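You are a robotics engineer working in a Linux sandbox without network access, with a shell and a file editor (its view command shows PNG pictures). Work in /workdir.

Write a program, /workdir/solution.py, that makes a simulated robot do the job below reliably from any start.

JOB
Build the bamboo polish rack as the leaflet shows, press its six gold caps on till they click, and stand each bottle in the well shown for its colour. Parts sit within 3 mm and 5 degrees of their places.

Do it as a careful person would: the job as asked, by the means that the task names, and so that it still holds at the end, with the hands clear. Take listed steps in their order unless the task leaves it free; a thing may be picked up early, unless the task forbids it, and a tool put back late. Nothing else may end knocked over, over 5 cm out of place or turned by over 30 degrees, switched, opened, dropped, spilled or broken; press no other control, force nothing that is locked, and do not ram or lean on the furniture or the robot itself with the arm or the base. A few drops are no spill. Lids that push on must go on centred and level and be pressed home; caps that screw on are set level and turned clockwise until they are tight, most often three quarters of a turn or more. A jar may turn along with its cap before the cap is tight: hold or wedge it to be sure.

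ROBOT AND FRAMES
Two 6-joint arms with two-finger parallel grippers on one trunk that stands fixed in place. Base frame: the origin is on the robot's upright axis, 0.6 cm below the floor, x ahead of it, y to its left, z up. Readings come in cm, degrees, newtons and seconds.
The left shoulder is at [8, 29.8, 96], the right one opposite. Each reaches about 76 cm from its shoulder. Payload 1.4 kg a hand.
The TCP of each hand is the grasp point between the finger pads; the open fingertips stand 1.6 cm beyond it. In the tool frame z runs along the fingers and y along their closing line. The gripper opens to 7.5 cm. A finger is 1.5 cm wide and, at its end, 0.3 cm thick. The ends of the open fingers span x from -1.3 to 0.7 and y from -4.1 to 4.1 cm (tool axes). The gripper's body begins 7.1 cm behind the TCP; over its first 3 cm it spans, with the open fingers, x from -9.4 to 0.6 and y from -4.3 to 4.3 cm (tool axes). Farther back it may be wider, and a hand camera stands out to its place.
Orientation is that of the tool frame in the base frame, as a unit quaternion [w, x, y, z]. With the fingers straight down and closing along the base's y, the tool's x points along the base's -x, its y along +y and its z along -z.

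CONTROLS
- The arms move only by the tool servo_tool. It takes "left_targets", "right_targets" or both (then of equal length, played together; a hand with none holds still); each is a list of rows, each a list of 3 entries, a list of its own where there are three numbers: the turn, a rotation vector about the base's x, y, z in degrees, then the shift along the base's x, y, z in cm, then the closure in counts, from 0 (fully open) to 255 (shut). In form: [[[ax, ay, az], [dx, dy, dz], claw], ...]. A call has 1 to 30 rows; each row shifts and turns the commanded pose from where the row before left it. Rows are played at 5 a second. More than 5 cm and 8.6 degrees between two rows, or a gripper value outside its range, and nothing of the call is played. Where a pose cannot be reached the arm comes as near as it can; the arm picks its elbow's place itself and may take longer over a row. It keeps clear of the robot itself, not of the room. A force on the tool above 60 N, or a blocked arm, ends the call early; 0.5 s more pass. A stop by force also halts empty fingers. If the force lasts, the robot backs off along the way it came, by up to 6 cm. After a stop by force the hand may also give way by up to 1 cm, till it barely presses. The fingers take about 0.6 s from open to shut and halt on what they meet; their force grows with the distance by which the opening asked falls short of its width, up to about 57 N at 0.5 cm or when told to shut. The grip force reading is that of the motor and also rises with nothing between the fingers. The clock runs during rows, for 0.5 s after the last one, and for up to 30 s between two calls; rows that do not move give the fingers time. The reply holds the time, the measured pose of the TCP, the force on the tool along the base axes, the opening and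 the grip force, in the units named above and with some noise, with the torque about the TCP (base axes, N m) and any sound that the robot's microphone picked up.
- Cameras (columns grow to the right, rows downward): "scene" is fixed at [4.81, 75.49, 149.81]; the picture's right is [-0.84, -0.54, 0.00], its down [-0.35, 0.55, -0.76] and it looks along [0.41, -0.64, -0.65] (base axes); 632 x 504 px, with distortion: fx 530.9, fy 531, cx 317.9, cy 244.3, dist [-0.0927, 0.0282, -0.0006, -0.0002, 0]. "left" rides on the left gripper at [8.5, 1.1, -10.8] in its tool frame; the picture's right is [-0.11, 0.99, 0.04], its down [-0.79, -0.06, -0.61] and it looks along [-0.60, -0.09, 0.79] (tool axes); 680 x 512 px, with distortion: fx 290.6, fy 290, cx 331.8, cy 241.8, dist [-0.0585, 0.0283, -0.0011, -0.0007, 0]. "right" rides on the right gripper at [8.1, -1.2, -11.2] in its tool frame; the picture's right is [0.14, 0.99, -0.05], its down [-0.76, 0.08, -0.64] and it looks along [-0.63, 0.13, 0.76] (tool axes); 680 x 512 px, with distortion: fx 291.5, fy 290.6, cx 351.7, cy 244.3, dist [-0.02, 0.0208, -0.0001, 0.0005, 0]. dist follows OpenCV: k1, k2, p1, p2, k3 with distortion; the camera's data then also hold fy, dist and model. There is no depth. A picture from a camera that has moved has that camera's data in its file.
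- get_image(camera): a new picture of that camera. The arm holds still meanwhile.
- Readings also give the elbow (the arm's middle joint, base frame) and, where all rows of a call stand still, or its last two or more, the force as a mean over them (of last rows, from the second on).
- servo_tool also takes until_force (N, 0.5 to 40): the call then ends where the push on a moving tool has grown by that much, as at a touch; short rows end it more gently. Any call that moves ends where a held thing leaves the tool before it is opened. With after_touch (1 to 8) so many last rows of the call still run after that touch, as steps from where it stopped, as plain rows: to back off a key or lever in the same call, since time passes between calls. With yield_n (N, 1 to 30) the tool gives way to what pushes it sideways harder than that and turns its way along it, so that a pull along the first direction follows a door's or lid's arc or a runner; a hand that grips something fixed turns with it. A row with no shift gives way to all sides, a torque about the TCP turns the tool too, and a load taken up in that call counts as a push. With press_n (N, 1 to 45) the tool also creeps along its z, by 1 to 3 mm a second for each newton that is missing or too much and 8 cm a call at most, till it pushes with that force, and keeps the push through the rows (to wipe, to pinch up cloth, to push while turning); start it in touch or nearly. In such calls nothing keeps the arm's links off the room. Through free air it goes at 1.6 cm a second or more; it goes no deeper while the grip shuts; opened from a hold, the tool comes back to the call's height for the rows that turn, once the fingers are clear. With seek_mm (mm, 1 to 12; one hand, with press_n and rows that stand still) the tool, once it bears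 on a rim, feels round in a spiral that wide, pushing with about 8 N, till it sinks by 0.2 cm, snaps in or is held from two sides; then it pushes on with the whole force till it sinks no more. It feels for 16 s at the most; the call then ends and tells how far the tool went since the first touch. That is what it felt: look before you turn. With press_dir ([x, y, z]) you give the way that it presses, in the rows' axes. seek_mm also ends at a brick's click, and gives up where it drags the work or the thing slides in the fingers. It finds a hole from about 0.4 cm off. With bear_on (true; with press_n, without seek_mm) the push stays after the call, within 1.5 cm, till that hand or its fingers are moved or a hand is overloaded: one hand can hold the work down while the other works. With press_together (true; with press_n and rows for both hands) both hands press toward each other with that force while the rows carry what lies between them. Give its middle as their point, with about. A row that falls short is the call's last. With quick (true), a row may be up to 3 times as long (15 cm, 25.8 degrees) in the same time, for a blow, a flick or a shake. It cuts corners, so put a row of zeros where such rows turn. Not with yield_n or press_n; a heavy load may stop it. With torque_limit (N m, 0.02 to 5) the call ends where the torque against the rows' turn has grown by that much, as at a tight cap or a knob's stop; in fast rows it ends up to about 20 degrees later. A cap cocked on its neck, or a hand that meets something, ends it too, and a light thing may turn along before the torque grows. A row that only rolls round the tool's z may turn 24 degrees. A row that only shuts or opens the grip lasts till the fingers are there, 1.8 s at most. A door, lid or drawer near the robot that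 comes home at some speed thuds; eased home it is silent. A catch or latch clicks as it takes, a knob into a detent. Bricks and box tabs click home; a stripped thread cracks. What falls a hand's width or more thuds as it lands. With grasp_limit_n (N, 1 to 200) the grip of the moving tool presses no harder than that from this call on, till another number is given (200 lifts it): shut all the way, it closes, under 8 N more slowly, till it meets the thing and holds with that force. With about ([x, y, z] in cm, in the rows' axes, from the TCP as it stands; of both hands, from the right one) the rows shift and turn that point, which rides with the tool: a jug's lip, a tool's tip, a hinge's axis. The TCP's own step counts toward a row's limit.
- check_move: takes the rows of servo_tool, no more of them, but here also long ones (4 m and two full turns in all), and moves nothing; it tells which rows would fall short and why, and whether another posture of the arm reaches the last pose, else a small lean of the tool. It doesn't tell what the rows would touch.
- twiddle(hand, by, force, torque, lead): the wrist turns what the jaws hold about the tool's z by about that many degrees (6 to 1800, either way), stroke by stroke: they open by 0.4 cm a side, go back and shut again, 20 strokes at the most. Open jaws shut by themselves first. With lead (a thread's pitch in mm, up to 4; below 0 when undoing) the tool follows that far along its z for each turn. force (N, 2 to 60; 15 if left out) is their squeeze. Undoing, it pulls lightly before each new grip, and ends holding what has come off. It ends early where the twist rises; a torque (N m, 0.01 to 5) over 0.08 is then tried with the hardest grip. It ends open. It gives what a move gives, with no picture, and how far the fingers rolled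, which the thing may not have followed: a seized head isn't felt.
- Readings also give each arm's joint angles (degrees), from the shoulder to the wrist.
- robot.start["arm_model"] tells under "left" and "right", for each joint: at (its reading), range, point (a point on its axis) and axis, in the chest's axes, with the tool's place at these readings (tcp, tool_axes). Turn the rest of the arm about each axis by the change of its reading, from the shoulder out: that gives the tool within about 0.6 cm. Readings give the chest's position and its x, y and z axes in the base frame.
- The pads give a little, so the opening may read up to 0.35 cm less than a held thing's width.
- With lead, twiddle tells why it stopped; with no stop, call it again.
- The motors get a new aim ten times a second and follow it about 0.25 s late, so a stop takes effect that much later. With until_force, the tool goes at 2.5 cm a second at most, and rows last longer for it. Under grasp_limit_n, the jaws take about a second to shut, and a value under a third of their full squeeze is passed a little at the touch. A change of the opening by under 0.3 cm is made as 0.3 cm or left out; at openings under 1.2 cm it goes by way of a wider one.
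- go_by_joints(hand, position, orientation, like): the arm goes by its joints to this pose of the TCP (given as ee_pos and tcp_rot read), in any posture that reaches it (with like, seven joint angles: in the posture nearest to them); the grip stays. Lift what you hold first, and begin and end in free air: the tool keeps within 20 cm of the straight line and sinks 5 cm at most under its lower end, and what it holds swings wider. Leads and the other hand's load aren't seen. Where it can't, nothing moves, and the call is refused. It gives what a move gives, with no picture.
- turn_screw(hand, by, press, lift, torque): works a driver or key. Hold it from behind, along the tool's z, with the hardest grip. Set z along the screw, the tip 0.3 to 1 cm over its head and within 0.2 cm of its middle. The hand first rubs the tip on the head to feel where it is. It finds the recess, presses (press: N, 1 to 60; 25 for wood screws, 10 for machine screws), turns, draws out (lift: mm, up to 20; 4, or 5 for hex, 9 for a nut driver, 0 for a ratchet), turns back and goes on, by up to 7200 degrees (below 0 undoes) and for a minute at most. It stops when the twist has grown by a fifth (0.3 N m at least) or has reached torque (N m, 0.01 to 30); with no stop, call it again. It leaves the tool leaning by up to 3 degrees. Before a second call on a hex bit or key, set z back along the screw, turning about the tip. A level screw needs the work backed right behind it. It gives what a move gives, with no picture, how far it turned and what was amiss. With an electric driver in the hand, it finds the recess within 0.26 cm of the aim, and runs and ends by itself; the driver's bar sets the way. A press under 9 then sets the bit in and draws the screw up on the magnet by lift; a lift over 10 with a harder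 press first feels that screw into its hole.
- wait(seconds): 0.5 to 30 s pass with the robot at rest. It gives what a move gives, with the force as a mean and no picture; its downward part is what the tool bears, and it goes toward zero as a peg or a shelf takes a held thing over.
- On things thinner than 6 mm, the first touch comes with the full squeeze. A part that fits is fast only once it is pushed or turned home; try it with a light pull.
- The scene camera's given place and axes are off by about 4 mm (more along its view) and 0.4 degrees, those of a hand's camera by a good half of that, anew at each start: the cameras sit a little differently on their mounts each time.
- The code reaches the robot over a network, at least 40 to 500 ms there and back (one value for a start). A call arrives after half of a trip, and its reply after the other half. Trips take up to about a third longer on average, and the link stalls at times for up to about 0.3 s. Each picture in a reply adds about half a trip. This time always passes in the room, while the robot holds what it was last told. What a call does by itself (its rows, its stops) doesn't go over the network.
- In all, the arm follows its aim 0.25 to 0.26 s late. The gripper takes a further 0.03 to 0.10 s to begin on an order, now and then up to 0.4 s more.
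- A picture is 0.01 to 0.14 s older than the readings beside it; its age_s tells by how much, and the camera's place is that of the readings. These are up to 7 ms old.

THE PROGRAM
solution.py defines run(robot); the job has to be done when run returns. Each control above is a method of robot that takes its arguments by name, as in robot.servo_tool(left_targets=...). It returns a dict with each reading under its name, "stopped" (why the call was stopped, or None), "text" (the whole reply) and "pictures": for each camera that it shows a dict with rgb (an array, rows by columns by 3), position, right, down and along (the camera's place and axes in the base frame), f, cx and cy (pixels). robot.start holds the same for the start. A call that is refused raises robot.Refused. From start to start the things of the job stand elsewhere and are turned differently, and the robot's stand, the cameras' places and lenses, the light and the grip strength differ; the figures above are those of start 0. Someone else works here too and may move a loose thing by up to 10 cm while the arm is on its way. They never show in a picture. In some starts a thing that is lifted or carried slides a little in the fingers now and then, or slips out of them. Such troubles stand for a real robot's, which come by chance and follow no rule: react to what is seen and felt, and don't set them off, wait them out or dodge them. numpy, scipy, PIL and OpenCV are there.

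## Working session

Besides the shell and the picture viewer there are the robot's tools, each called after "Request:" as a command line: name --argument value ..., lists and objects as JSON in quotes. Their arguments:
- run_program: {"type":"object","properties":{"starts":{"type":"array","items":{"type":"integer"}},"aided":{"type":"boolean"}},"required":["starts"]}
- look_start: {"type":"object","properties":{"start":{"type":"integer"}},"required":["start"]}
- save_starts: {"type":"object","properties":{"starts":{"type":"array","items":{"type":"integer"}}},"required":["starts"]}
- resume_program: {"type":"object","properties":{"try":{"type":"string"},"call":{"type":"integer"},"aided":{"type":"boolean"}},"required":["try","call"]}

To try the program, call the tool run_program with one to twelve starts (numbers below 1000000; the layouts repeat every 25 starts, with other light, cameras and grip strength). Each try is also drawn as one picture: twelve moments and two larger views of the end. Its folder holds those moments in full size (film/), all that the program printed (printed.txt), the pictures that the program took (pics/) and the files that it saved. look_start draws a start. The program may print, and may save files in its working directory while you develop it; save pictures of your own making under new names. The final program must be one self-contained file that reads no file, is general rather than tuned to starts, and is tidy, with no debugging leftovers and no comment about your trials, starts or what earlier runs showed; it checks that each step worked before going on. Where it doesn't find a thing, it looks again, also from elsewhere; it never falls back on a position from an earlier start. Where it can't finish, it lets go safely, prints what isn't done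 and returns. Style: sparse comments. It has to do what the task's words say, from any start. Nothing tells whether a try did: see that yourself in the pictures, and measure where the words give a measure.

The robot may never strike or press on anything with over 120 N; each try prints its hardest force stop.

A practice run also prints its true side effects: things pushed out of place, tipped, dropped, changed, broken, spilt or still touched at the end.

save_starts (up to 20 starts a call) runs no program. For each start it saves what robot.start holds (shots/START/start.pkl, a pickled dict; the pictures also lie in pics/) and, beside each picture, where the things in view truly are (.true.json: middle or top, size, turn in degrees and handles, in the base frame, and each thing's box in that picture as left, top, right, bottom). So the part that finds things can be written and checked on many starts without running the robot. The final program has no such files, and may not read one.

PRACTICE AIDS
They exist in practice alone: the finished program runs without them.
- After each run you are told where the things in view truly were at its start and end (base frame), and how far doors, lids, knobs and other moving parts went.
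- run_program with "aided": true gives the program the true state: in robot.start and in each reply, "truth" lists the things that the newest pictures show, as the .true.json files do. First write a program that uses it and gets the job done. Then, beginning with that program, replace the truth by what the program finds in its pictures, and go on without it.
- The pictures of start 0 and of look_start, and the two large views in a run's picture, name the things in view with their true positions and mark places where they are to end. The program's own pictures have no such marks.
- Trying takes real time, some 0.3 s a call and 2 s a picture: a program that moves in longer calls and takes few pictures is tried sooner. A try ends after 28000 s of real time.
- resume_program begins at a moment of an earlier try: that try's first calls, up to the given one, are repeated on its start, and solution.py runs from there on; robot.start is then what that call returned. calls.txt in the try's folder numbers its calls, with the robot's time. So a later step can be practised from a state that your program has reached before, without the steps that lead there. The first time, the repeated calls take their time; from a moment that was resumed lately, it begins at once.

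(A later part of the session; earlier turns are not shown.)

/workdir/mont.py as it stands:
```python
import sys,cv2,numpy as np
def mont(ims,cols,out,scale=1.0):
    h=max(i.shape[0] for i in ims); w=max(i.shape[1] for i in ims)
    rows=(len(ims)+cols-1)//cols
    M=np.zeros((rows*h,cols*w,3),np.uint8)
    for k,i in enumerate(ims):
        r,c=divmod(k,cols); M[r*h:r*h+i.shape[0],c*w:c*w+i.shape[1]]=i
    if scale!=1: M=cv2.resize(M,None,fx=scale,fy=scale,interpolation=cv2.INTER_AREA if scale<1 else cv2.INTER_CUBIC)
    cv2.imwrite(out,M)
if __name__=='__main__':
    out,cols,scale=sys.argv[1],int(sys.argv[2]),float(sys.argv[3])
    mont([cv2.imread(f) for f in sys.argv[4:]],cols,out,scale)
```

View /workdir/v/m1.png

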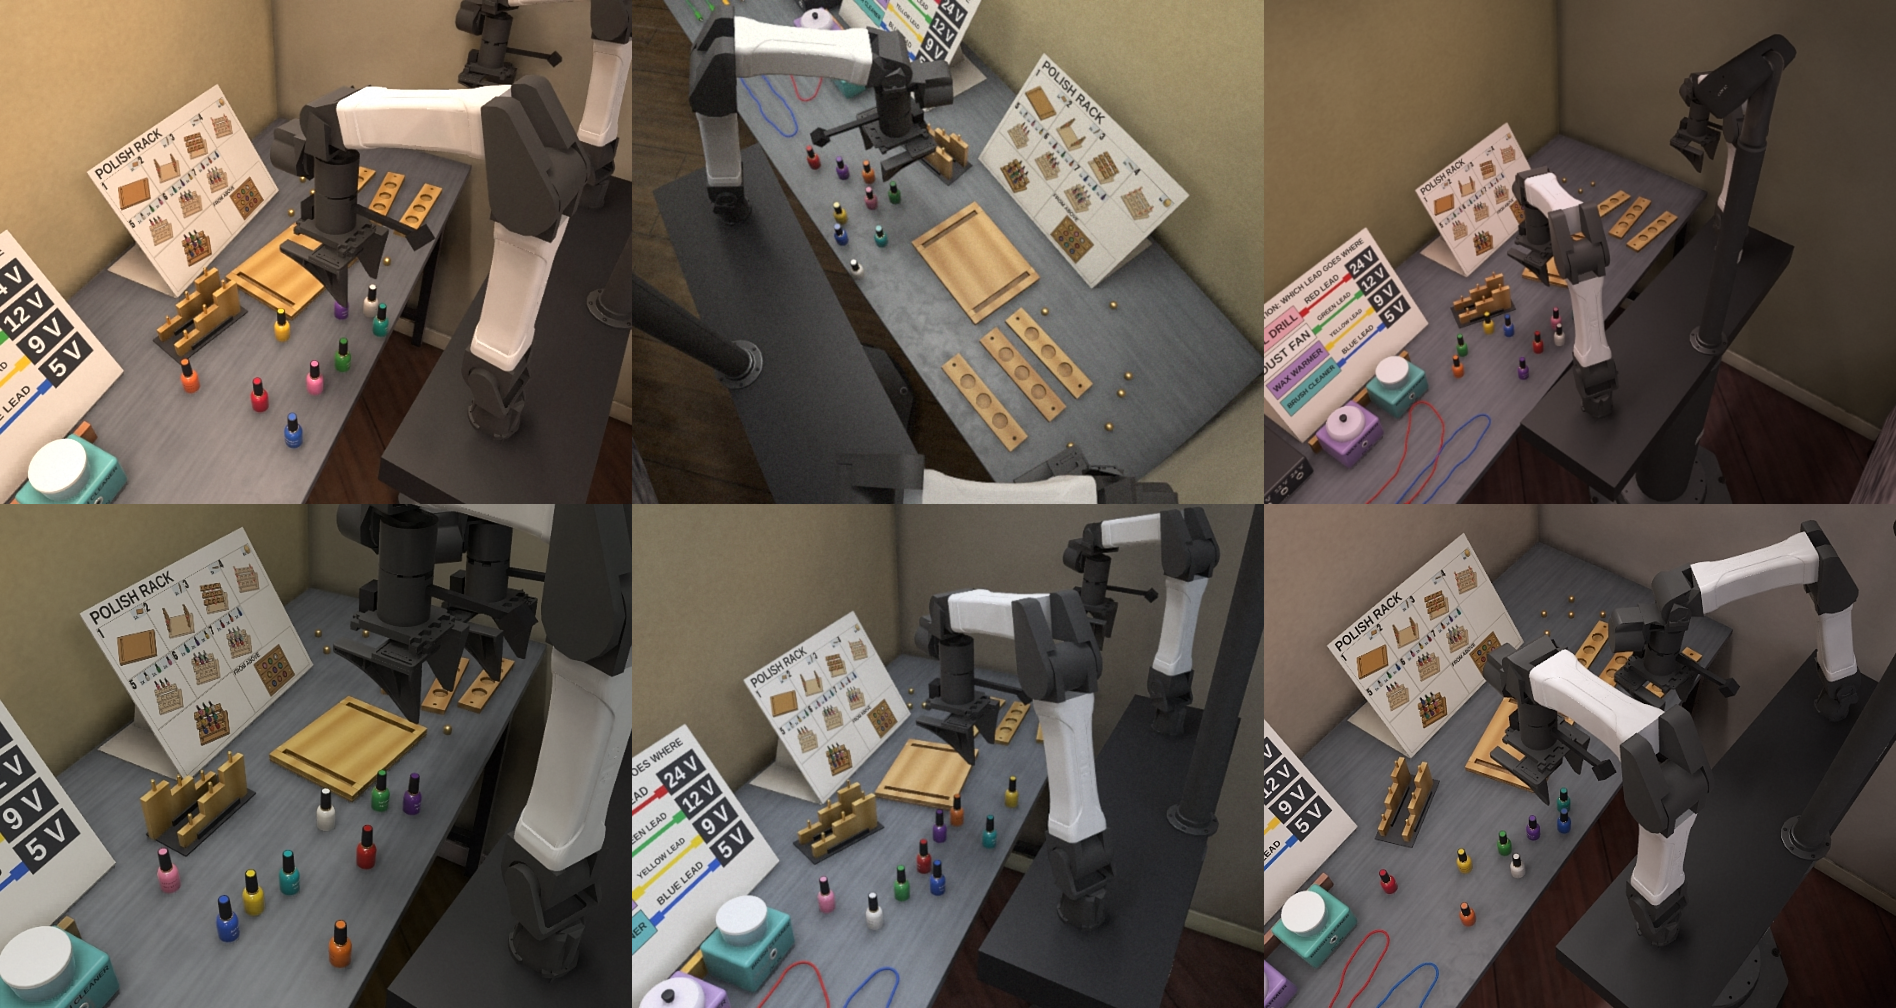

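View /workdir/v/m2.png

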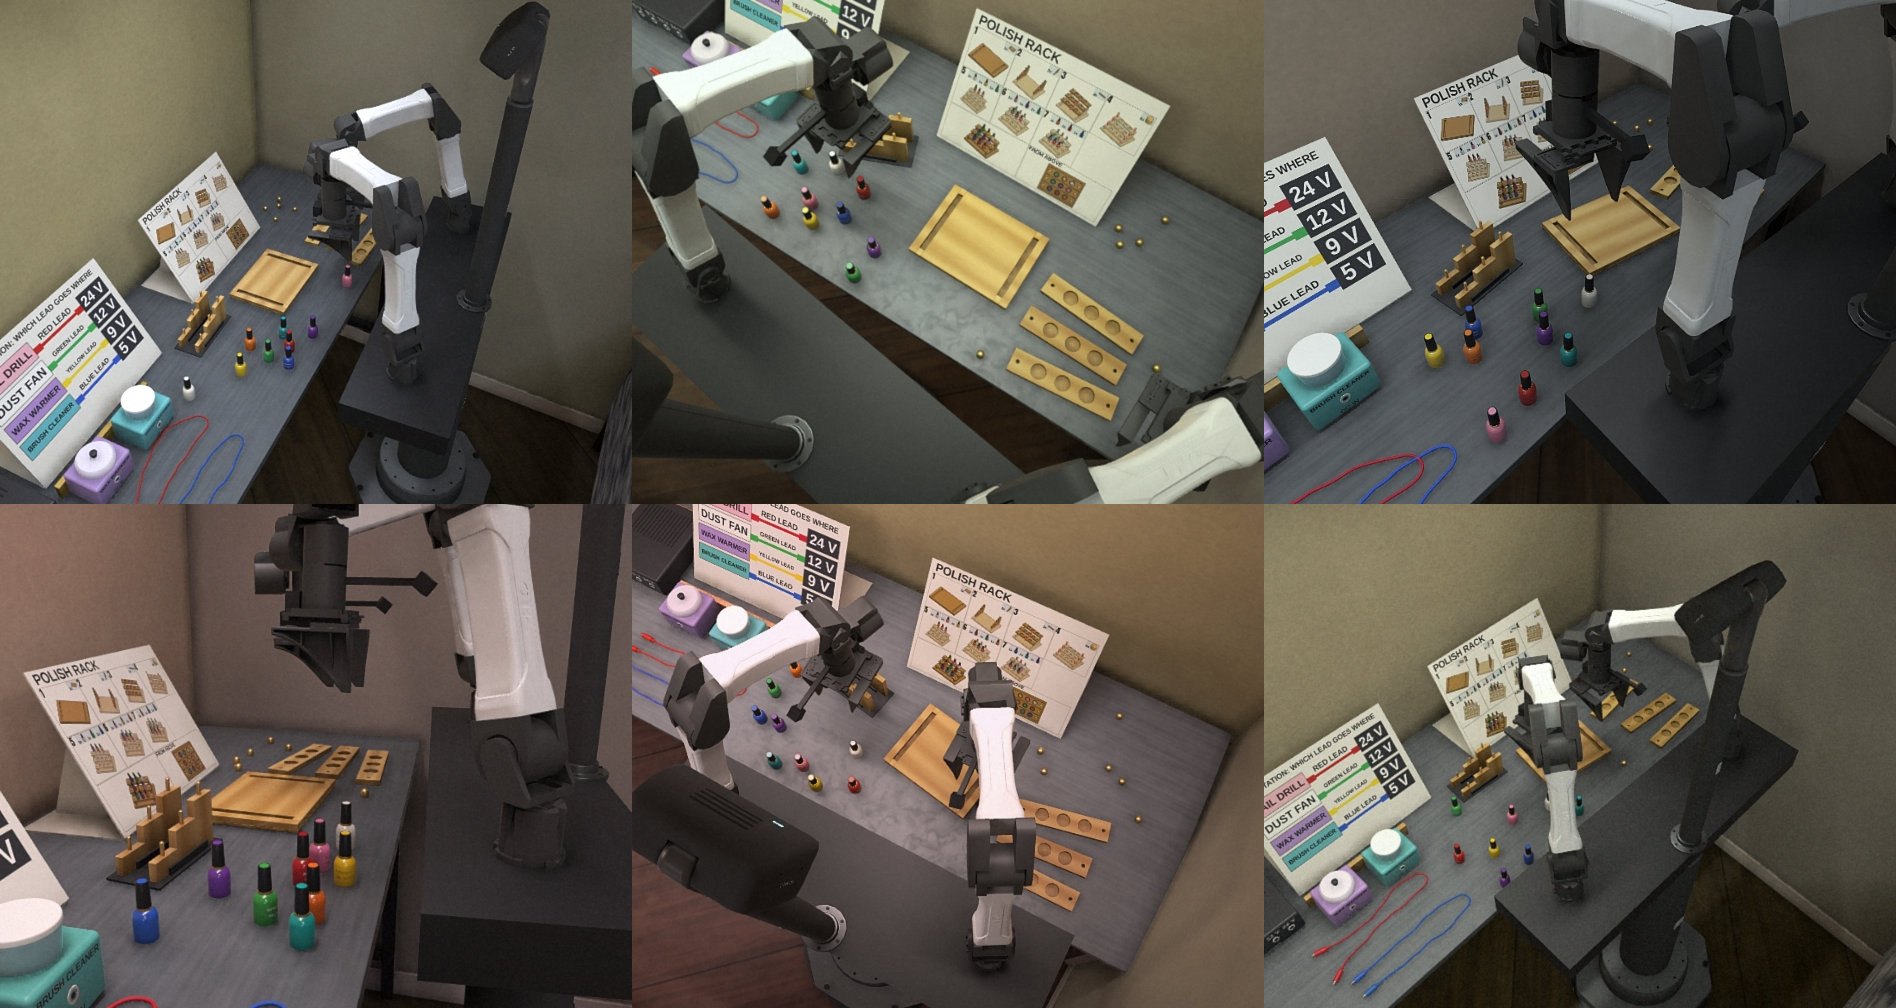

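```bash
cd /workdir && cat > tab.py <<'E'
import json,numpy as np,pickle
def truth(s):
    out=[]
    for c in ['scene','left','right']:
        for t in json.load(open(f'shots/{s}/pics/000_{c}.true.json'))['things']:
            if not any(o['name']==t['name'] and o['centre']==t['centre'] for o in out): out.append(t)
    return out
if __name__=='__main__':
  for s in range(25):
    T=truth(s)
    g=lambda n:[t for t in T if t['name']==n]
    b=g('rack base')[0]
    B=np.array([t['centre'] for t in g('gel polish bottle')])
    D=np.linalg.norm(B[:,None]-B[None],axis=2)+100*np.eye(len(B))
    print(s,'base',b['centre'],b['yaw'],b['size'],'| sides',[(t['centre'][:2],t['yaw']) for t in g('stepped side')],g('stepped side')[0]['size'])
    print('   shelf',[(t['centre'][:2],t['yaw']) for t in g('bamboo shelf')],g('bamboo shelf')[0]['size'],'bot',len(B),B.min(0)[:2],B.max(0)[:2],round(D.min(),1),g('gel polish bottle')[0]['size'],'caps',[(t['centre'][:2],t['size'],t['tilt']) for t in g('locking cap')], set(t['name'] for t in T)-{'rack base','stepped side','bamboo shelf','gel polish bottle','locking cap'})
E
python3 tab.py
python3 -c "
import cv2
from mont import mont
a=cv2.imread('shots/7/pics/000_scene.png')[0:235,295:545]
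b=cv2.imread('shots/3/pics/000_scene.png')[15:285,70:320]
mont([a,b],2,'v/l.png',3.5)"
```

```text
0 base [52.5, 11.2, 76.0] -95.0 [22.7, 17.3, 1.6] | sides [([55.8, 33.6], 172.0), ([60.8, 32.9], 172.0)] [1.2, 14.4, 9.6]
   shelf [([39.2, -20.6], -85.0), ([48.3, -20.8], -79.0), ([57.1, -18.7], -88.0)] [20.8, 4.5, 1.2] bot 9 [30.  13.2] [50.8 44. ] 4.9 [2.8, 2.8, 6.7] caps [([62.9, -26.2], [1.5, 1.5, 1.5], 0)] set()
1 base [45.7, 0.7, 74.6] -83.0 [22.8, 17.4, 1.6] | sides [([49.4, 28.3], -164.0), ([54.2, 29.6], -164.0)] [1.2, 14.5, 9.6]
   shelf [([32.1, -25.7], -81.0), ([41.5, -24.8], -80.0), ([48.4, -23.7], -79.0)] [20.8, 4.5, 1.2] bot 9 [22.5 10.4] [37.9 40.5] 5.2 [2.8, 2.8, 6.7] caps [([59.9, -35.9], [1.5, 1.5, 1.5], 0)] set()
2 base [46.5, -9.7, 75.8] -71.0 [22.1, 16.8, 1.6] | sides [([49.4, 19.6], 152.0), ([53.7, 17.4], 152.0)] [1.1, 14.0, 9.3]
   shelf [([32.1, -35.0], -95.0), ([41.0, -36.3], -84.0), ([49.9, -34.9], -98.0)] [20.2, 4.4, 1.1] bot 9 [28.4  5.6] [45.6 37.5] 5.3 [2.7, 2.7, 6.5] caps [([68.8, -38.8], [1.5, 1.5, 1.4], 0)] set()
3 base [49.2, 2.7, 75.9] -91.0 [22.2, 16.9, 1.6] | sides [([54.9, 29.1], -176.0), ([59.7, 30.7], 5.0)] [1.1, 14.1, 9.3]
   shelf [([39.4, -29.7], -84.0), ([45.8, -24.8], -76.0), ([55.2, -25.1], -73.0)] [20.3, 4.4, 1.1] bot 9 [26.2  9.6] [50.9 42.6] 4.7 [2.7, 2.7, 6.6] caps [([38.1, -11.2], [1.5, 1.5, 1.5], 0)] set()
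4 base [50.5, -3.1, 76.2] -78.0 [22.4, 17.1, 1.6] | sides [([53.5, 24.1], 160.0), ([58.1, 22.4], 160.0)] [1.1, 14.2, 9.4]
   shelf [([35.3, -37.6], -74.0), ([43.4, -32.5], -83.0), ([51.0, -31.6], -88.0)] [20.5, 4.5, 1.1] bot 9 [29. -2.] [46.4 39.4] 6.0 [2.7, 2.7, 6.6] caps [([61.6, -37.7], [1.5, 1.5, 1.5], 0)] set()
5 base [53.5, 11.1, 74.9] -70.0 [22.1, 16.9, 1.6] | sides [([57.6, 37.4], -152.0), ([62.0, 39.6], -153.0)] [1.1, 14.1, 9.3]
   shelf [([40.4, -24.6], -90.0), ([51.9, -21.0], -79.0), ([59.7, -18.7], -77.0)] [20.2, 4.4, 1.1] bot 9 [33.4 -0.9] [49.7 52. ] 4.7 [2.7, 2.7, 6.6] caps [([65.2, -30.7], [1.5, 1.5, 1.5], 0)] set()
6 base [50.6, 2.0, 75.7] -93.0 [22.4, 17.1, 1.6] | sides [([57.3, 27.4], 179.0), ([62.3, 27.4], 179.0)] [1.1, 14.3, 9.5]
   shelf [([31.2, -24.6], -96.0), ([39.5, -28.7], -99.0), ([47.5, -28.4], -90.0)] [20.5, 4.5, 1.1] bot 9 [31.2 -5.4] [52.4 47.1] 5.1 [2.8, 2.8, 6.7] caps [([63.1, -25.6], [1.5, 1.5, 1.5], 0)] set()
7 base [46.4, -1.1, 76.2] -84.0 [23.1, 17.6, 1.7] | sides [([49.0, 29.8], -152.0), ([53.5, 32.2], -152.0)] [1.2, 14.7, 9.7]
   shelf [([34.1, -30.3], -78.0), ([41.4, -27.6], -85.0), ([49.0, -27.0], -88.0)] [21.1, 4.6, 1.2] bot 9 [24.8 14.4] [41.1 40.3] 4.7 [2.8, 2.8, 6.8] caps [([28.8, -15.0], [1.6, 1.6, 1.5], 0)] set()
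8 base [44.3, 8.3, 75.5] -97.0 [22.5, 17.2, 1.6] | sides [([48.1, 35.8], -168.0), ([53.0, 36.9], -168.0)] [1.1, 14.3, 9.5]
   shelf [([31.1, -15.8], -78.0), ([39.3, -22.1], -83.0), ([48.4, -17.5], -75.0)] [20.6, 4.5, 1.1] bot 9 [22.8 24.3] [40.4 51.4] 5.0 [2.8, 2.8, 6.7] caps [([57.6, -25.8], [1.5, 1.5, 1.5], 0)] set()
9 base [43.7, -11.4, 74.5] -96.0 [23.5, 17.9, 1.7] | sides [([49.4, 13.9], 171.0), ([54.5, 13.1], 171.0)] [1.2, 14.9, 9.9]
   shelf [([27.7, -35.4], -90.0), ([35.4, -37.7], -95.0), ([43.6, -38.2], -105.0)] [21.5, 4.7, 1.2] bot 9 [26.4  4.5] [46.2 32.8] 5.1 [2.9, 2.9, 7.0] caps [([57.0, -34.2], [1.6, 1.6, 1.5], 0)] set()
10 base [39.8, -3.5, 75.0] -100.0 [22.3, 17.0, 1.6] | sides [([44.3, 24.0], 169.0), ([49.1, 23.1], 169.0)] [1.1, 14.2, 9.4]
   shelf [([24.2, -31.9], -90.0), ([31.3, -31.5], -86.0), ([39.1, -32.5], -78.0)] [20.5, 4.5, 1.1] bot 9 [21.3 11.6] [43.3 39.9] 5.1 [2.7, 2.7, 6.6] caps [([51.5, -21.4], [1.5, 1.5, 1.5], 0)] set()
11 base [43.0, -4.8, 74.5] -97.0 [22.0, 16.8, 1.6] | sides [([50.6, 19.2], 179.0), ([55.4, 19.1], 179.0)] [1.1, 14.0, 9.3]
   shelf [([27.3, -36.1], -85.0), ([36.2, -34.5], -93.0), ([47.5, -31.5], -81.0)] [20.1, 4.4, 1.1] bot 9 [22.6  6.9] [48.1 39.2] 4.4 [2.7, 2.7, 6.5] caps [([58.6, -50.4], [1.5, 1.5, 1.4], 0)] set()
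12 base [41.8, 1.4, 74.9] -81.0 [22.8, 17.4, 1.6] | sides [([48.5, 25.8], -176.0), ([53.5, 26.1], -176.0)] [1.2, 14.5, 9.6]
   shelf [([28.7, -27.3], -78.0), ([38.0, -27.6], -86.0), ([45.9, -22.7], -95.0)] [20.9, 4.5, 1.2] bot 9 [22.2 11.8] [42.5 43.1] 4.5 [2.8, 2.8, 6.8] caps [([51.9, -13.3], [1.5, 1.5, 1.5], 0)] set()
13 base [47.2, 4.9, 75.0] -79.0 [23.0, 17.5, 1.7] | sides [([54.1, 32.9], 173.0), ([59.1, 32.3], 173.0)] [1.2, 14.6, 9.7]
   shelf [([35.8, -25.0], -82.0), ([43.1, -24.0], -80.0), ([50.5, -23.2], -81.0)] [21.1, 4.6, 1.2] bot 9 [27.6 13.3] [46.  42.4] 5.3 [2.8, 2.8, 6.8] caps [([59.1, -9.0], [1.6, 1.6, 1.5], 0)] set()
14 base [45.7, 1.4, 74.6] -75.0 [21.8, 16.6, 1.6] | sides [([52.0, 30.0], 167.0), ([56.7, 28.9], 167.0)] [1.1, 13.9, 9.2]
   shelf [([30.4, -23.0], -93.0), ([39.5, -26.3], -94.0), ([46.6, -28.0], -96.0)] [20.0, 4.3, 1.1] bot 9 [28.1 -5. ] [47.1 41.2] 5.4 [2.7, 2.7, 6.5] caps [([56.6, -34.1], [1.5, 1.5, 1.4], 0)] set()
15 base [47.5, -3.5, 76.2] -81.0 [21.8, 16.7, 1.6] | sides [([50.7, 27.8], 155.0), ([55.1, 25.8], 153.0)] [1.1, 13.9, 9.2]
   shelf [([31.3, -32.5], -95.0), ([41.4, -32.0], -94.0), ([47.5, -32.1], -95.0)] [20.0, 4.3, 1.1] bot 9 [27.5  0.1] [48.  35.8] 5.4 [2.7, 2.7, 6.5] caps [([57.7, -46.6], [1.5, 1.5, 1.4], 0)] set()
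16 base [44.4, -6.5, 75.6] -107.0 [22.4, 17.1, 1.6] | sides [([53.1, 22.9], -176.0), ([58.0, 23.3], -176.0)] [1.1, 14.2, 9.4]
   shelf [([28.5, -33.8], -86.0), ([35.8, -31.1], -94.0), ([42.9, -34.2], -102.0)] [20.5, 4.5, 1.1] bot 9 [28.  10.8] [48.1 38. ] 5.4 [2.7, 2.7, 6.6] caps [([56.5, -33.6], [1.5, 1.5, 1.5], 0)] set()
17 base [48.8, 8.8, 75.8] -95.0 [22.8, 17.4, 1.6] | sides [([54.6, 33.0], -163.0), ([59.4, 34.5], -163.0)] [1.2, 14.5, 9.6]
   shelf [([32.9, -18.8], -98.0), ([40.9, -17.7], -87.0), ([50.4, -19.3], -82.0)] [20.9, 4.5, 1.2] bot 9 [28.6 19.1] [46.7 47.5] 4.3 [2.8, 2.8, 6.8] caps [([73.5, -21.2], [1.5, 1.5, 1.5], 0)] set()
18 base [50.9, 7.4, 75.5] -73.0 [22.6, 17.2, 1.6] | sides [([59.0, 34.9], -154.0), ([63.5, 37.0], -154.0)] [1.2, 14.4, 9.5]
   shelf [([35.2, -21.5], -84.0), ([46.1, -20.5], -92.0), ([54.8, -19.7], -104.0)] [20.7, 4.5, 1.2] bot 9 [31.3 23.5] [52.5 51.9] 5.9 [2.8, 2.8, 6.7] caps [([68.2, -34.1], [1.5, 1.5, 1.5], 0)] set()
19 base [49.2, -14.0, 74.3] -87.0 [21.9, 16.7, 1.6] | sides [([57.8, 11.9], 163.0), ([62.4, 10.5], 163.0)] [1.1, 13.9, 9.2]
   shelf [([30.3, -38.4], -92.0), ([38.5, -36.9], -100.0), ([48.2, -40.0], -105.0)] [20.0, 4.4, 1.1] bot 9 [31.7  1.4] [53.3 30.8] 5.3 [2.7, 2.7, 6.5] caps [([52.8, -55.8], [1.5, 1.5, 1.4], 0)] set()
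20 base [47.1, 4.4, 76.1] -93.0 [22.5, 17.2, 1.6] | sides [([55.5, 29.7], 180.0), ([60.4, 29.7], 180.0)] [1.1, 14.3, 9.5]
   shelf [([31.0, -23.8], -93.0), ([38.2, -21.9], -97.0), ([48.1, -24.1], -79.0)] [20.6, 4.5, 1.1] bot 9 [29. -3.] [43.4 42.8] 5.4 [2.8, 2.8, 6.7] caps [([52.5, -36.6], [1.5, 1.5, 1.5], 0)] set()
21 base [46.4, -0.6, 75.7] -108.0 [23.1, 17.7, 1.7] | sides [([54.4, 21.7], -167.0), ([59.4, 22.8], -167.0)] [1.2, 14.7, 9.8]
   shelf [([28.6, -29.1], -83.0), ([36.8, -26.4], -91.0), ([46.2, -26.2], -103.0)] [21.2, 4.6, 1.2] bot 9 [29.2  8.6] [54.5 46. ] 4.8 [2.8, 2.8, 6.9] caps [([48.2, -44.3], [1.6, 1.6, 1.5], 0)] set()
22 base [47.4, 8.0, 75.6] -72.0 [21.9, 16.7, 1.6] | sides [([49.2, 38.4], -169.0), ([53.9, 39.3], -169.0)] [1.1, 13.9, 9.2]
   shelf [([32.9, -22.0], -79.0), ([42.0, -26.6], -78.0), ([50.8, -20.8], -70.0)] [20.1, 4.4, 1.1] bot 9 [26.3 19.8] [46.2 50.2] 5.2 [2.7, 2.7, 6.5] caps [([54.9, -37.6], [1.5, 1.5, 1.4], 0)] set()
23 base [52.1, 10.3, 75.2] -75.0 [22.5, 17.2, 1.6] | sides [([54.8, 38.8], -143.0), ([58.7, 41.8], -143.0)] [1.1, 14.3, 9.5]
   shelf [([38.2, -17.9], -89.0), ([46.9, -19.3], -83.0), ([54.4, -14.8], -82.0)] [20.6, 4.5, 1.1] bot 9 [29.5 15.7] [48.3 53.1] 5.3 [2.8, 2.8, 6.7] caps [([75.8, -22.0], [1.5, 1.5, 1.5], 0)] set()
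24 base [49.2, -7.6, 75.9] -89.0 [23.0, 17.5, 1.7] | sides [([53.8, 16.8], -179.0), ([58.9, 16.9], -179.0)] [1.2, 14.6, 9.7]
   shelf [([30.9, -33.5], -84.0), ([37.8, -32.6], -84.0), ([48.4, -32.3], -88.0)] [21.0, 4.6, 1.2] bot 9 [31.3  4.9] [50.6 38.3] 4.4 [2.8, 2.8, 6.8] caps [([68.3, -42.2], [1.6, 1.6, 1.5], 0)] set()
```

View /workdir/v/l.png

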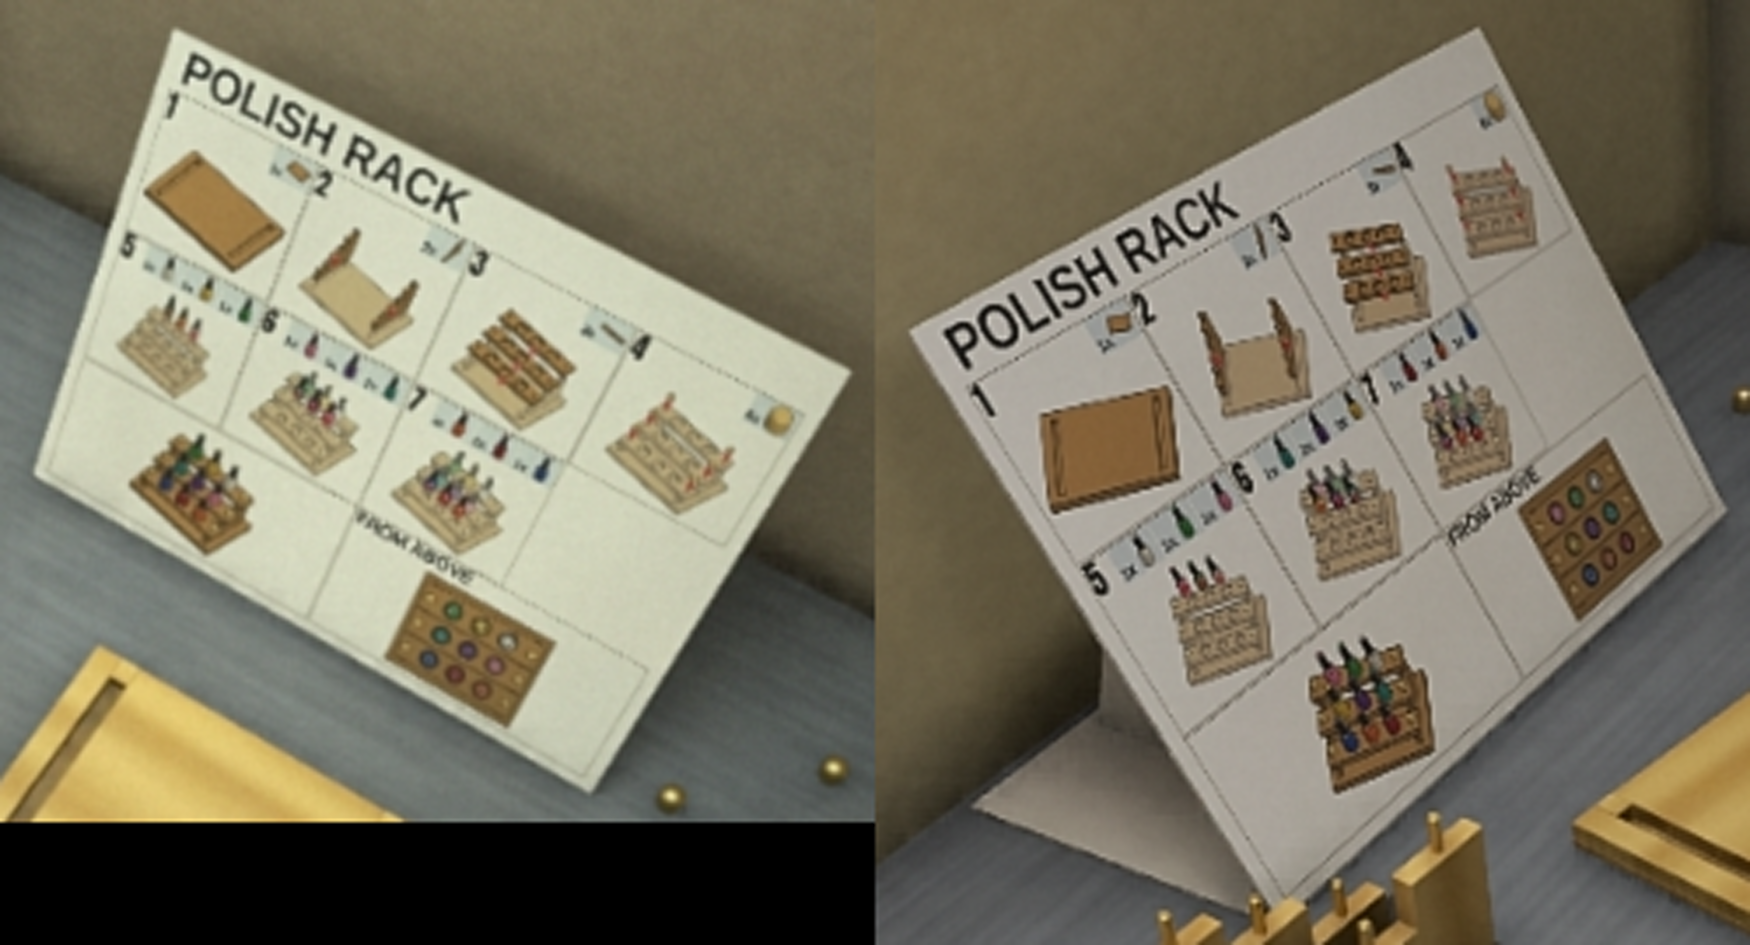

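```bash
cd /workdir && mkdir -p src && cat > src/kin.py <<'E'
import numpy as np
import cv2
from scipy.spatial.transform import Rotation

UP = np.array([0.0, 0.0, 1.0])
SIGN = {"left": 1.0, "right": -1.0}


def rot(v):
    return cv2.Rodrigues(np.radians(np.asarray(v, float)))[0]


def rotvec(R):
    return np.degrees(Rotation.from_matrix(R).as_rotvec())


def rx(a):
    c, s = np.cos(np.radians(a)), np.sin(np.radians(a))
    return np.array([[1, 0, 0], [0, c, -s], [0, s, c]])


def ry(a):
    c, s = np.cos(np.radians(a)), np.sin(np.radians(a))
    return np.array([[c, 0, s], [0, 1, 0], [-s, 0, c]])


def rz(a):
    c, s = np.cos(np.radians(a)), np.sin(np.radians(a))
    return np.array([[c, -s, 0], [s, c, 0], [0, 0, 1]])


def pose(R=None, p=(0, 0, 0)):
    T = np.eye(4)
    if R is not None:
        T[:3, :3] = R
    T[:3, 3] = p
    return T


def inv(T):
    return pose(T[:3, :3].T, -T[:3, :3].T @ T[:3, 3])


def apply(T, pts):
    return np.asarray(pts, float) @ T[:3, :3].T + T[:3, 3]


def unit(v):
    v = np.asarray(v, float)
    return v / (np.linalg.norm(v, axis=-1, keepdims=True) + 1e-12)


def wrap(a, period=360.0):
    return (a + period / 2) % period - period / 2


L1, L2, L3, L4, OFF, BEND = 26.4, 25.23, 7.39, 16.66, 4.42, 13.76


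def fk(hand, q):
    """q: azimuth, shoulder, elbow, wrist pitch, wrist yaw, roll."""
    T = pose(rz(q[0]), (6.0, 30.0 * SIGN[hand], 96.0)) @ pose(ry(q[1]), (2.0, 0, 0))
    T = T @ pose(ry(q[2] - BEND), (0, 0, L1)) @ pose(ry(q[3] + BEND), (0, 0, L2))
    return T @ pose(rx(q[4]) @ rz(q[5]), (0, 0, L3)) @ pose(None, (OFF, 0, L4))


def ik(hand, T):
    w = apply(T, (-OFF, 0, -L4)) - (6.0, 30.0 * SIGN[hand], 96.0)
    az = np.degrees(np.arctan2(w[1], w[0]))
    M = rz(-az) @ T[:3, :3]
    yaw = np.degrees(np.arcsin(-M[1, 2]))
    pitch = np.degrees(np.arctan2(M[0, 2], M[2, 2])) % 360
    roll = np.degrees(np.arctan2(M[1, 0], M[1, 1]))
    r = np.hypot(w[0], w[1]) - 2.0 - L3 * np.sin(np.radians(pitch))
    z = w[2] - L3 * np.cos(np.radians(pitch))
    d = np.hypot(r, z)
    c = (d * d - L1 * L1 - L2 * L2) / (2 * L1 * L2)
    if abs(c) >= 1:
        return None
    e = np.arccos(c)
    sh = np.degrees(np.arctan2(r, z) - np.arctan2(L2 * np.sin(e), L1 + L2 * np.cos(e)))
    el = np.degrees(e) + BEND
    return np.array([az, sh, el, pitch - sh - el, yaw, roll])


def read_pose(r, hand):
    w, x, y, z = r[hand + "_tcp_rot"]
    return pose(Rotation.from_quat([x, y, z, w]).as_matrix(), r[hand + "_ee_pos"])


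def read_q(r, hand):
    a, s = r[hand + "_joint angles"], SIGN[hand]
    return np.array([-s * a[0], a[1], a[3], a[4], -s * (a[5] - 90), -s * a[6]])


def tool_rot(heading, tilt, roll=0.0):
    return rz(heading) @ ry(180 - tilt) @ rz(roll)
E
cat > t1.py <<'E'
import sys; sys.path.insert(0,'src')
from kin import *
import pickle
np.set_printoptions(precision=2,suppress=True,linewidth=160)
for s in range(6):
    d=pickle.load(open(f'shots/{s}/start.pkl','rb'))
    for h in SIGN:
        T=read_pose(d,h); q=read_q(d,h); F=fk(h,q)
        c=d['pictures'][h]; C=pose(np.array([c['right'],c['down'],c['along']]).T,c['position']); X=inv(T)@C
        print(s,h,F[:3,3]-T[:3,3],rotvec(F[:3,:3]@T[:3,:3].T),ik(h,T)-q, X[:3,3],X[:3,2],c['f'],c['rgb'].shape)
print(c['position'],c['right'])
E
python3 t1.py
```

```text
0 left [-0.04 -0.   -0.03] [-0.09  0.07 -0.01] [-0.04  0.03 -0.12  0.03 -0.1  -0.05] [  8.48   1.24 -10.75] [-0.6  -0.09  0.8 ] 290.6 (512, 680, 3)
0 right [-0.02  0.02 -0.  ] [-0.08 -0.02  0.1 ] [-0.07  0.11 -0.12  0.06 -0.07  0.03] [  8.27  -1.25 -11.13] [-0.63  0.13  0.76] 291.5 (512, 680, 3)
1 left [-0.03 -0.03 -0.  ] [-0.04  0.05 -0.11] [ 0.06 -0.   -0.01 -0.03 -0.05 -0.06] [  8.02   0.59 -10.8 ] [-0.63  0.    0.77] 279.5 (512, 680, 3)
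1 right [-0.02 -0.   -0.01] [-0.   -0.09 -0.  ] [ 0.05  0.11 -0.13  0.1   0.04  0.05] [  8.45  -1.37 -10.94] [-0.56  0.08  0.82] 241.5 (512, 680, 3)
2 left [-0.01 -0.04 -0.01] [-0.05  0.01  0.01] [ 0.04 -0.01  0.    0.03 -0.05  0.06] [  7.65   1.07 -10.73] [-0.55 -0.03  0.83] 245.0 (512, 680, 3)
2 right [-0.05  0.01 -0.04] [ 0.08  0.06 -0.09] [ 0.07 -0.01 -0.1   0.01  0.03 -0.02] [  7.96  -0.58 -10.56] [-0.63  0.13  0.76] 282.3 (512, 680, 3)
3 left [-0.03  0.   -0.06] [ 0.03 -0.04  0.02] [ 0.04  0.1  -0.25  0.17  0.05  0.06] [  8.68   0.38 -10.83] [-0.65 -0.03  0.76] 248.9 (512, 680, 3)
3 right [-0.02 -0.03 -0.03] [-0.03  0.11 -0.01] [ 0.03 -0.02 -0.06 -0.02  0.06  0.02] [  7.68  -0.7  -10.54] [-0.62  0.12  0.78] 288.7 (512, 680, 3)
4 left [-0.01 -0.04 -0.01] [ 0.04 -0.04 -0.09] [ 0.1  -0.02  0.02  0.02  0.05  0.01] [  7.73   0.48 -10.65] [-0.6  -0.09  0.8 ] 303.9 (512, 680, 3)
4 right [-0.01 -0.03 -0.04] [-0.06  0.07  0.13] [-0.01 -0.03 -0.08  0.08 -0.08  0.12] [  8.46  -0.76 -10.6 ] [-0.54  0.05  0.84] 269.9 (512, 680, 3)
5 left [ 0.03 -0.   -0.01] [ 0.05 -0.07 -0.01] [ 0.03 -0.01  0.    0.07  0.06  0.01] [  8.93   1.39 -11.19] [-0.55  0.    0.83] 245.0 (512, 680, 3)
5 right [-0.04 -0.04 -0.05] [-0.08 -0.02 -0.13] [-0.02  0.11 -0.26  0.1  -0.07 -0.15] [  8.96  -1.14 -11.1 ] [-0.59  0.03  0.81] 256.9 (512, 680, 3)
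[ 18.27  -3.16 107.01] [-0.13  0.99 -0.06]
```

```bash
cd /workdir && cat > src/exp_common.py <<'E'
import pickle, time, os
np.set_printoptions(precision=2, suppress=True, linewidth=160)
class X:
    def __init__(s, robot):
        s.robot = robot; s.r = robot.start; s.log = [('start', robot.start)]
        s.cmd = {h: read_pose(s.r, h) for h in SIGN}; s.claw = {h: 0 for h in SIGN}
    def rows(s, h, T, step=3.0, turn=6.0):
        dp = T[:3, 3] - s.cmd[h][:3, 3]; dr = rotvec(T[:3, :3] @ s.cmd[h][:3, :3].T)
        n = int(max(1, np.ceil(np.linalg.norm(dp) / step), np.ceil(np.linalg.norm(dr) / turn)))
        return [[list(dr / n), list(dp / n), s.claw[h]]] * n
    def move(s, h, T, tag='', step=3.0, hold=1, **kw):
        rows = s.rows(h, T, step) + [[[0, 0, 0], [0, 0, 0], s.claw[h]]] * hold
        t = time.time()
        s.r = s.robot.servo_tool(**{h + '_targets': rows}, **kw); s.cmd[h] = T.copy()
        M = read_pose(s.r, h)
        print(tag, h, T[:3, 3], 'err', M[:3, 3] - T[:3, 3], rotvec(M[:3, :3] @ T[:3, :3].T), 'F', s.r[h + '_force'], 'dq', read_q(s.r, h) - (ik(h, T) if ik(h, T) is not None else 0), s.r['stopped'], list(s.r['pictures']), round(time.time() - t, 1))
        s.log.append((tag, dict(s.r, cmd=T, hand=h)))
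    def pic(s, c, tag=''):
        t = time.time()
        r = s.robot.get_image(camera=c); s.log.append((tag, dict(r, hand=c))); print('pic', c, round(time.time() - t, 1)); return r
    def view(s, h, P, tilt, dist, roll=0, dh=0, ang=22, tag='view'):
        P = np.array(P, float)
        hd = np.degrees(np.arctan2(P[1] - 30 * SIGN[h], P[0] - 6)) + dh
        R = tool_rot(hd, tilt, roll)
        cam = P - dist * R @ np.array([-np.sin(np.radians(ang)), 0, np.cos(np.radians(ang))])
        T = pose(R, cam - R @ np.array([8.3, 0, -10.8]))
        q = ik(h, T)
        if q is None or abs(q[3]) > 86 or T[2, 3] < 88:
            print('skip', P, T[:3, 3], q); return
        s.move(h, T, tag)
        if h not in s.r['pictures']: s.pic(h, tag)
    def save(s):
        pickle.dump(s.log, open('log.pkl', 'wb'))
E
cat > src/exp1.py <<'E'
def run(robot):
    x = X(robot)
    print(os.getcwd(), robot.start.keys())
    print(robot.start.get('truth'))
    try:
        x.view('left', (52.5, 11.2, 76), 10, 32)
        print(x.r['text'])
        x.view('left', (52.5, 11.2, 76), 25, 32)
        x.view('left', (70, 11, 87), 45, 34, dh=10)
        x.view('left', (69, 5, 82), 40, 24, dh=10)
        x.view('left', (58, 33, 80), 35, 28)
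        x.view('left', (58, 33, 80), 15, 25)
        x.view('left', (58, 33, 80), 30, 28, roll=60)
        x.view('left', (58, 33, 80), 30, 28, roll=0)
        x.view('left', (58, 33, 80), 30, 28, roll=-60)
        x.view('left', (38, 30, 78), 0, 30)
        x.view('left', (38, 45, 78), 0, 30)
        x.view('right', (48, -20, 76), 10, 32)
        x.view('right', (39.2, -20.6, 76), 0, 25.5)
        x.view('right', (63, -22, 76), 25, 30)
        x.view('right', (52.5, 11.2, 76), 25, 32)
        x.view('right', (69, 5, 82), 45, 26, dh=-10)
        x.view('right', (48, -20, 76), 10, 32)
        r = x.pic('scene'); print(r['text'], r.keys())
    finally:
        x.save()
E
cat src/kin.py src/exp_common.py src/exp1.py > solution.py
```

```text
(no output)
```

Request:
run_program --starts '[0]' --aided true

```text
start 0: the program ran to its end; ended at 41 s after 35 calls; force stops 0; side effects: none; picture: runs/004_start0/film.png
truly, at the start (base frame, cm): rack base middle [52.5, 11.2, 76.0], turned -95.0 degrees; stepped side middle [55.8, 33.6, 80.4], turned 172.0 degrees; stepped side middle [60.8, 32.9, 80.4], turned 172.0 degrees; bamboo shelf middle [39.2, -20.6, 75.7], turned -85.0 degrees; gel polish bottle middle [30.8, 42.7, 78.5], turned -165.0 degrees; gel polish bottle middle [50.8, 44.0, 78.5], turned -157.0 degrees; gel polish bottle middle [38.9, 40.6, 78.5], turned 64.0 degrees; bamboo shelf middle [48.3, -20.8, 75.7], turned -79.0 degrees; gel polish bottle middle [44.3, 26.9, 78.5], turned 14.0 degrees; gel polish bottle middle [38.1, 16.7, 78.5], turned -96.0 degrees; gel polish bottle middle [30.0, 16.4, 78.5], turned -70.0 degrees; bamboo shelf middle [57.1, -18.7, 75.7], turned -88.0 degrees; gel polish bottle middle [33.3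, 33.1, 78.5], turned 95.0 degrees; gel polish bottle middle [31.8, 26.7, 78.5], turned -74.0 degrees; gel polish bottle middle [33.7, 13.2, 78.5], turned -72.0 degrees; locking cap middle [62.9, -26.2, 75.9], turned 175.0 degrees
truly, at the end (base frame, cm): rack base middle [52.5, 11.2, 76.0], turned -95.0 degrees; stepped side middle [55.8, 33.6, 80.4], turned 172.0 degrees; stepped side middle [60.8, 32.9, 80.4], turned 172.0 degrees; bamboo shelf middle [39.2, -20.6, 75.7], turned -85.0 degrees; gel polish bottle middle [30.8, 42.7, 78.5], turned -165.0 degrees; gel polish bottle middle [50.8, 44.0, 78.5], turned -157.0 degrees; gel polish bottle middle [38.9, 40.6, 78.5], turned 64.0 degrees; bamboo shelf middle [48.3, -20.8, 75.7], turned -79.0 degrees; gel polish bottle middle [44.3, 26.9, 78.5], turned 14.0 degrees; gel polish bottle middle [38.1, 16.7, 78.5], turned -96.0 degrees; gel polish bottle middle [30.0, 16.4, 78.5], turned -70.0 degrees; bamboo shelf middle [57.1, -18.7, 75.7], turned -88.0 degrees; gel polish bottle middle [33.3, 33.1, 78.5], turned 95.0 degrees; gel polish bottle middle [31.8, 26.7, 78.5], turned -74.0 degrees; gel polish bottle middle [33.7, 13.2, 78.5], turned -72.0 degrees; locking cap middle [63.9, -13.0, 75.9], turned -94.0 degrees
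 left 0.8
view left [52.32 13.02 98.52] err [-0.17  0.12 -0.11] [-0.07 -0.01 -0.2 ] F [-1.5, 0.6, -1.0] dq [ 0.17 -0.49  0.92 -0.52  0.24  0.18] None [] 1.0
pic left 0.9
view left [61.27  6.59 90.33] err [0.08 0.14 0.2 ] [-0.25 -0.56  0.09] F [3.1, -2.0, -0.6] dq [ 0.11 -0.74  1.17 -1.04  0.03  0.12] None [] 0.9
pic left 0.7
view left [47.53 32.4  91.16] err [ 0.17  0.04 -0.13] [ 0.19  0.2  -0.12] F [1.9, -0.5, 0.0] dq [-0.    0.59 -0.48  0.09 -0.1   0.2 ] None [] 1.4
pic left 0.8
view left [53.77 32.76 91.68] err [ 0.02  0.01 -0.07] [ 0.05 -0.06 -0.17] F [-4.1, -0.1, -1.1] dq [-0.   -0.23  0.52 -0.49 -0.1   0.2 ] None [] 0.8
pic left 0.8
view left [49.38 34.4  92.58] err [-0.09  0.07 -0.3 ] [0.14 0.49 0.06] F [0.8, -0.1, 0.1] dq [ 0.08  0.32  0.11  0.04 -0.01  0.08] None [] 1.4
pic left 0.7
view left [48.54 32.45 92.04] err [ 0.02 -0.04 -0.18] [-0.05  0.09 -0.47] F [0.7, -0.1, 0.1] dq [-0.    0.21  0.12 -0.23  0.3   0.4 ] None [] 1.5
pic left 0.8
view left [49.59 30.62 92.58] err [-0.01 -0.06 -0.27] [ 0.    0.06 -0.23] F [-4.8, -1.5, -1.3] dq [-0.08  0.22  0.41 -0.56  0.01  0.22] None [] 1.5
pic left 1.0
view left [35.06 30.   95.02] err [ 0.13  0.01 -0.2 ] [-0.23  0.    0.23] F [4.8, 0.2, 1.2] dq [ 0.2   0.31  0.12 -0.44  0.2  -0.  ] None [] 1.5
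pic left 0.9
view left [35.34 43.75 95.02] err [ 0.01  0.11 -0.16] [ 0.19 -0.31 -0.52] F [-1.0, -0.4, 0.7] dq [ 0.09 -0.11  0.52 -0.7   0.    0.6 ] None [] 0.9
pic left 0.7
view right [ 41.28 -21.6   93.94] err [-0.1  -0.06 -0.  ] [ 0.33 -0.02  0.01] F [-1.9, -0.3, -0.6] dq [-0.19 -0.37  0.46 -0.2  -0.3  -0.1 ] None [] 1.2
pic right 0.7
view right [ 37.99 -20.94  88.84] err [ 0.05 -0.05  0.07] [-0.07 -0.36 -0.18] F [1.2, 0.2, 0.6] dq [-0.01 -0.3   0.24 -0.23  0.1   0.2 ] None [] 0.8
pic right 0.8
view right [ 53.24 -23.37  90.18] err [-0.07  0.27  0.07] [-0.16 -0.13  0.19] F [-4.8, -0.6, -1.3] dq [ 0.41 -0.22  0.17 -0.15  0.3   0.1 ] None [] 1.0
pic right 0.6
view right [44.03  3.7  91.54] err [0.01 0.14 0.22] [ 0.16 -0.01 -0.01] F [-2.0, -1.5, -0.4] dq [ 0.06  0.08 -0.55  0.37  0.    0.1 ] None [] 1.3
pic right 0.8
view right [59.14  1.6  90.39] err [0.04 0.18 0.32] [-0.07 -0.34  0.2 ] F [-7.1, -5.4, -2.0] dq [ 0.19  0.18 -0.82  0.43  0.16 -0.18] None [] 1.2
pic right 0.6
view right [ 41.28 -21.6   93.94] err [ 0.04  0.14 -0.  ] [-0.13 -0.07  0.09] F [0.6, 0.7, 0.4] dq [ 0.31  0.13 -0.24  0.1   0.2   0.1 ] None [] 1.5
pic right 0.6
pic scene 0.5
taken dict_keys(['stopped', 'text', 'taken', 'truth', 'pictures'])
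```

```bash
cd /workdir && ls runs/004_start0 runs/004_start0/pics | head -80 | tr '\n' ' '; head -c 600 runs/004_start0/printed.txt; echo; sed -n 3,30p runs/004_start0/printed.txt; head -5 runs/004_start0/calls.txt | cut -c1-200
```

```text
runs/004_start0: calls.txt film film.png log.pkl pics printed.txt solution.py  runs/004_start0/pics: 000_left.json 000_left.png 000_right.json 000_right.png 000_scene.json 000_scene.png 002_left.json 002_left.png 004_left.json 004_left.png 007_left.json 007_left.png 009_left.json 009_left.png 011_left.json 011_left.png 014_left.json 014_left.png 016_left.json 016_left.png 019_left.json 019_left.png 021_left.json 021_left.png 024_left.json 024_left.png 026_left.json 026_left.png 028_right.json 028_right.png 031_right.json 031_right.png 033_right.json 033_right.png 035_right.json 035_right.png 038_right.json 038_right.png 040_right.json 040_right.png 041_scene.json 041_scene.png /workdir/runs/004_start0 dict_keys(['stopped', 'text', 'clock', 'left_ee_pos', 'left_tcp_rot', 'left_force', 'left_ft_torque', 'left_grip_width', 'left_grasp_force', 'left_joint angles', 'left_elbow', 'right_ee_pos', 'right_tcp_rot', 'right_force', 'right_ft_torque', 'right_grip_width', 'right_grasp_force', 'right_joint angles', 'right_elbow', 'chest position', 'chest axes', 'truth', 'pictures', 'arm_model'])
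[{'name': 'rack base', 'centre': [52.5, 11.2, 76.0], 'size': [22.7, 17.3, 1.6], 'yaw': -95.0, 'tilt': 0, 'foot_top_z': [75.1, 76.8]}, {'name': 'stepped side', 'centre': [55.8, 33.6, 80.4]
view left [46.1  13.79 93.94] err [0.03 0.09 0.11] [-0.26 -0.35  0.35] F [-2.5, 1.0, -1.0] dq [ 0.21 -0.58  0.72 -0.64 -0.   -0.2 ] None [] 1.2
pic left 1.1
clock: 2.4
left_ee_pos: [46.13, 13.88, 94.05]
left_tcp_rot: [0.089, 0.187, 0.978, -0.018]
left_force: [-2.5, 1.0, -1.0]
left_ft_torque: [0.0, -0.06, -0.02]
left_grip_width: 7.49
left_grasp_force: 0.1
left_joint angles: [21.8, 37.4, 0.0, 62.9, 69.2, 90.0, 0.2]
left_elbow: [22.79, 23.3, 116.99]
right_ee_pos: [29.85, -40.29, 97.0]
right_tcp_rot: [0.0, 0.0, 1.0, -0.005]
right_force: [-0.7, 0.8, 0.6]
right_ft_torque: [-0.02, 0.03, -0.02]
right_grip_width: 7.49
right_grasp_force: 0.0
right_joint angles: [-19.7, 6.0, 0.0, 100.5, 73.3, 90.5, -19.8]
right_elbow: [10.5, -31.61, 122.32]
left joints allow a turn about the tool's z of: [120.0, -120.0]
chest position: [0.01, 0.02, 96.01]
chest axes: [[1.0, 0.0, 0.0], [0.0, 1.0, 0.0], [0.0, 0.0, 1.0]]
view left [42.01 15.44 91.54] err [-0.02  0.02 -0.17] [-0.03  0.05 -0.2 ] F [-2.5, 2.3, -1.5] dq [ 0.01  0.23  0.24 -0.27  0.1   0.2 ] None [] 0.8
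pic left 0.8
view left [52.32 13.02 98.52] err [-0.17  0.12 -0.11] [-0.07 -0.01 -0.2 ] F [-1.5, 0.6, -1.0] dq [ 0.17 -0.49  0.92 -0.52  0.24  0.18] None [] 1.0
pic left 0.9
view left [61.27  6.59 90.33] err [0.08 0.14 0.2 ] [-0.25 -0.56  0.09] F [3.1, -2.0, -0.6] dq [ 0.11 -0.74  1.17 -1.04  0.03  0.12] None [] 0.9
pic left 0.7
1 2.4 s servo_tool
2 2.5 s get_image
3 3.9 s servo_tool
4 4.0 s get_image
5 5.8 s servo_tool
```

```bash
cd /workdir && P=runs/004_start0/pics; python3 mont.py v/m1.png 3 1 $P/{002,004,007,009,011,014}_left.png; python3 mont.py v/m2.png 3 1 $P/{016,021,024}_left.png $P/{028,031,033}_right.png
```

```text
(no output)
```

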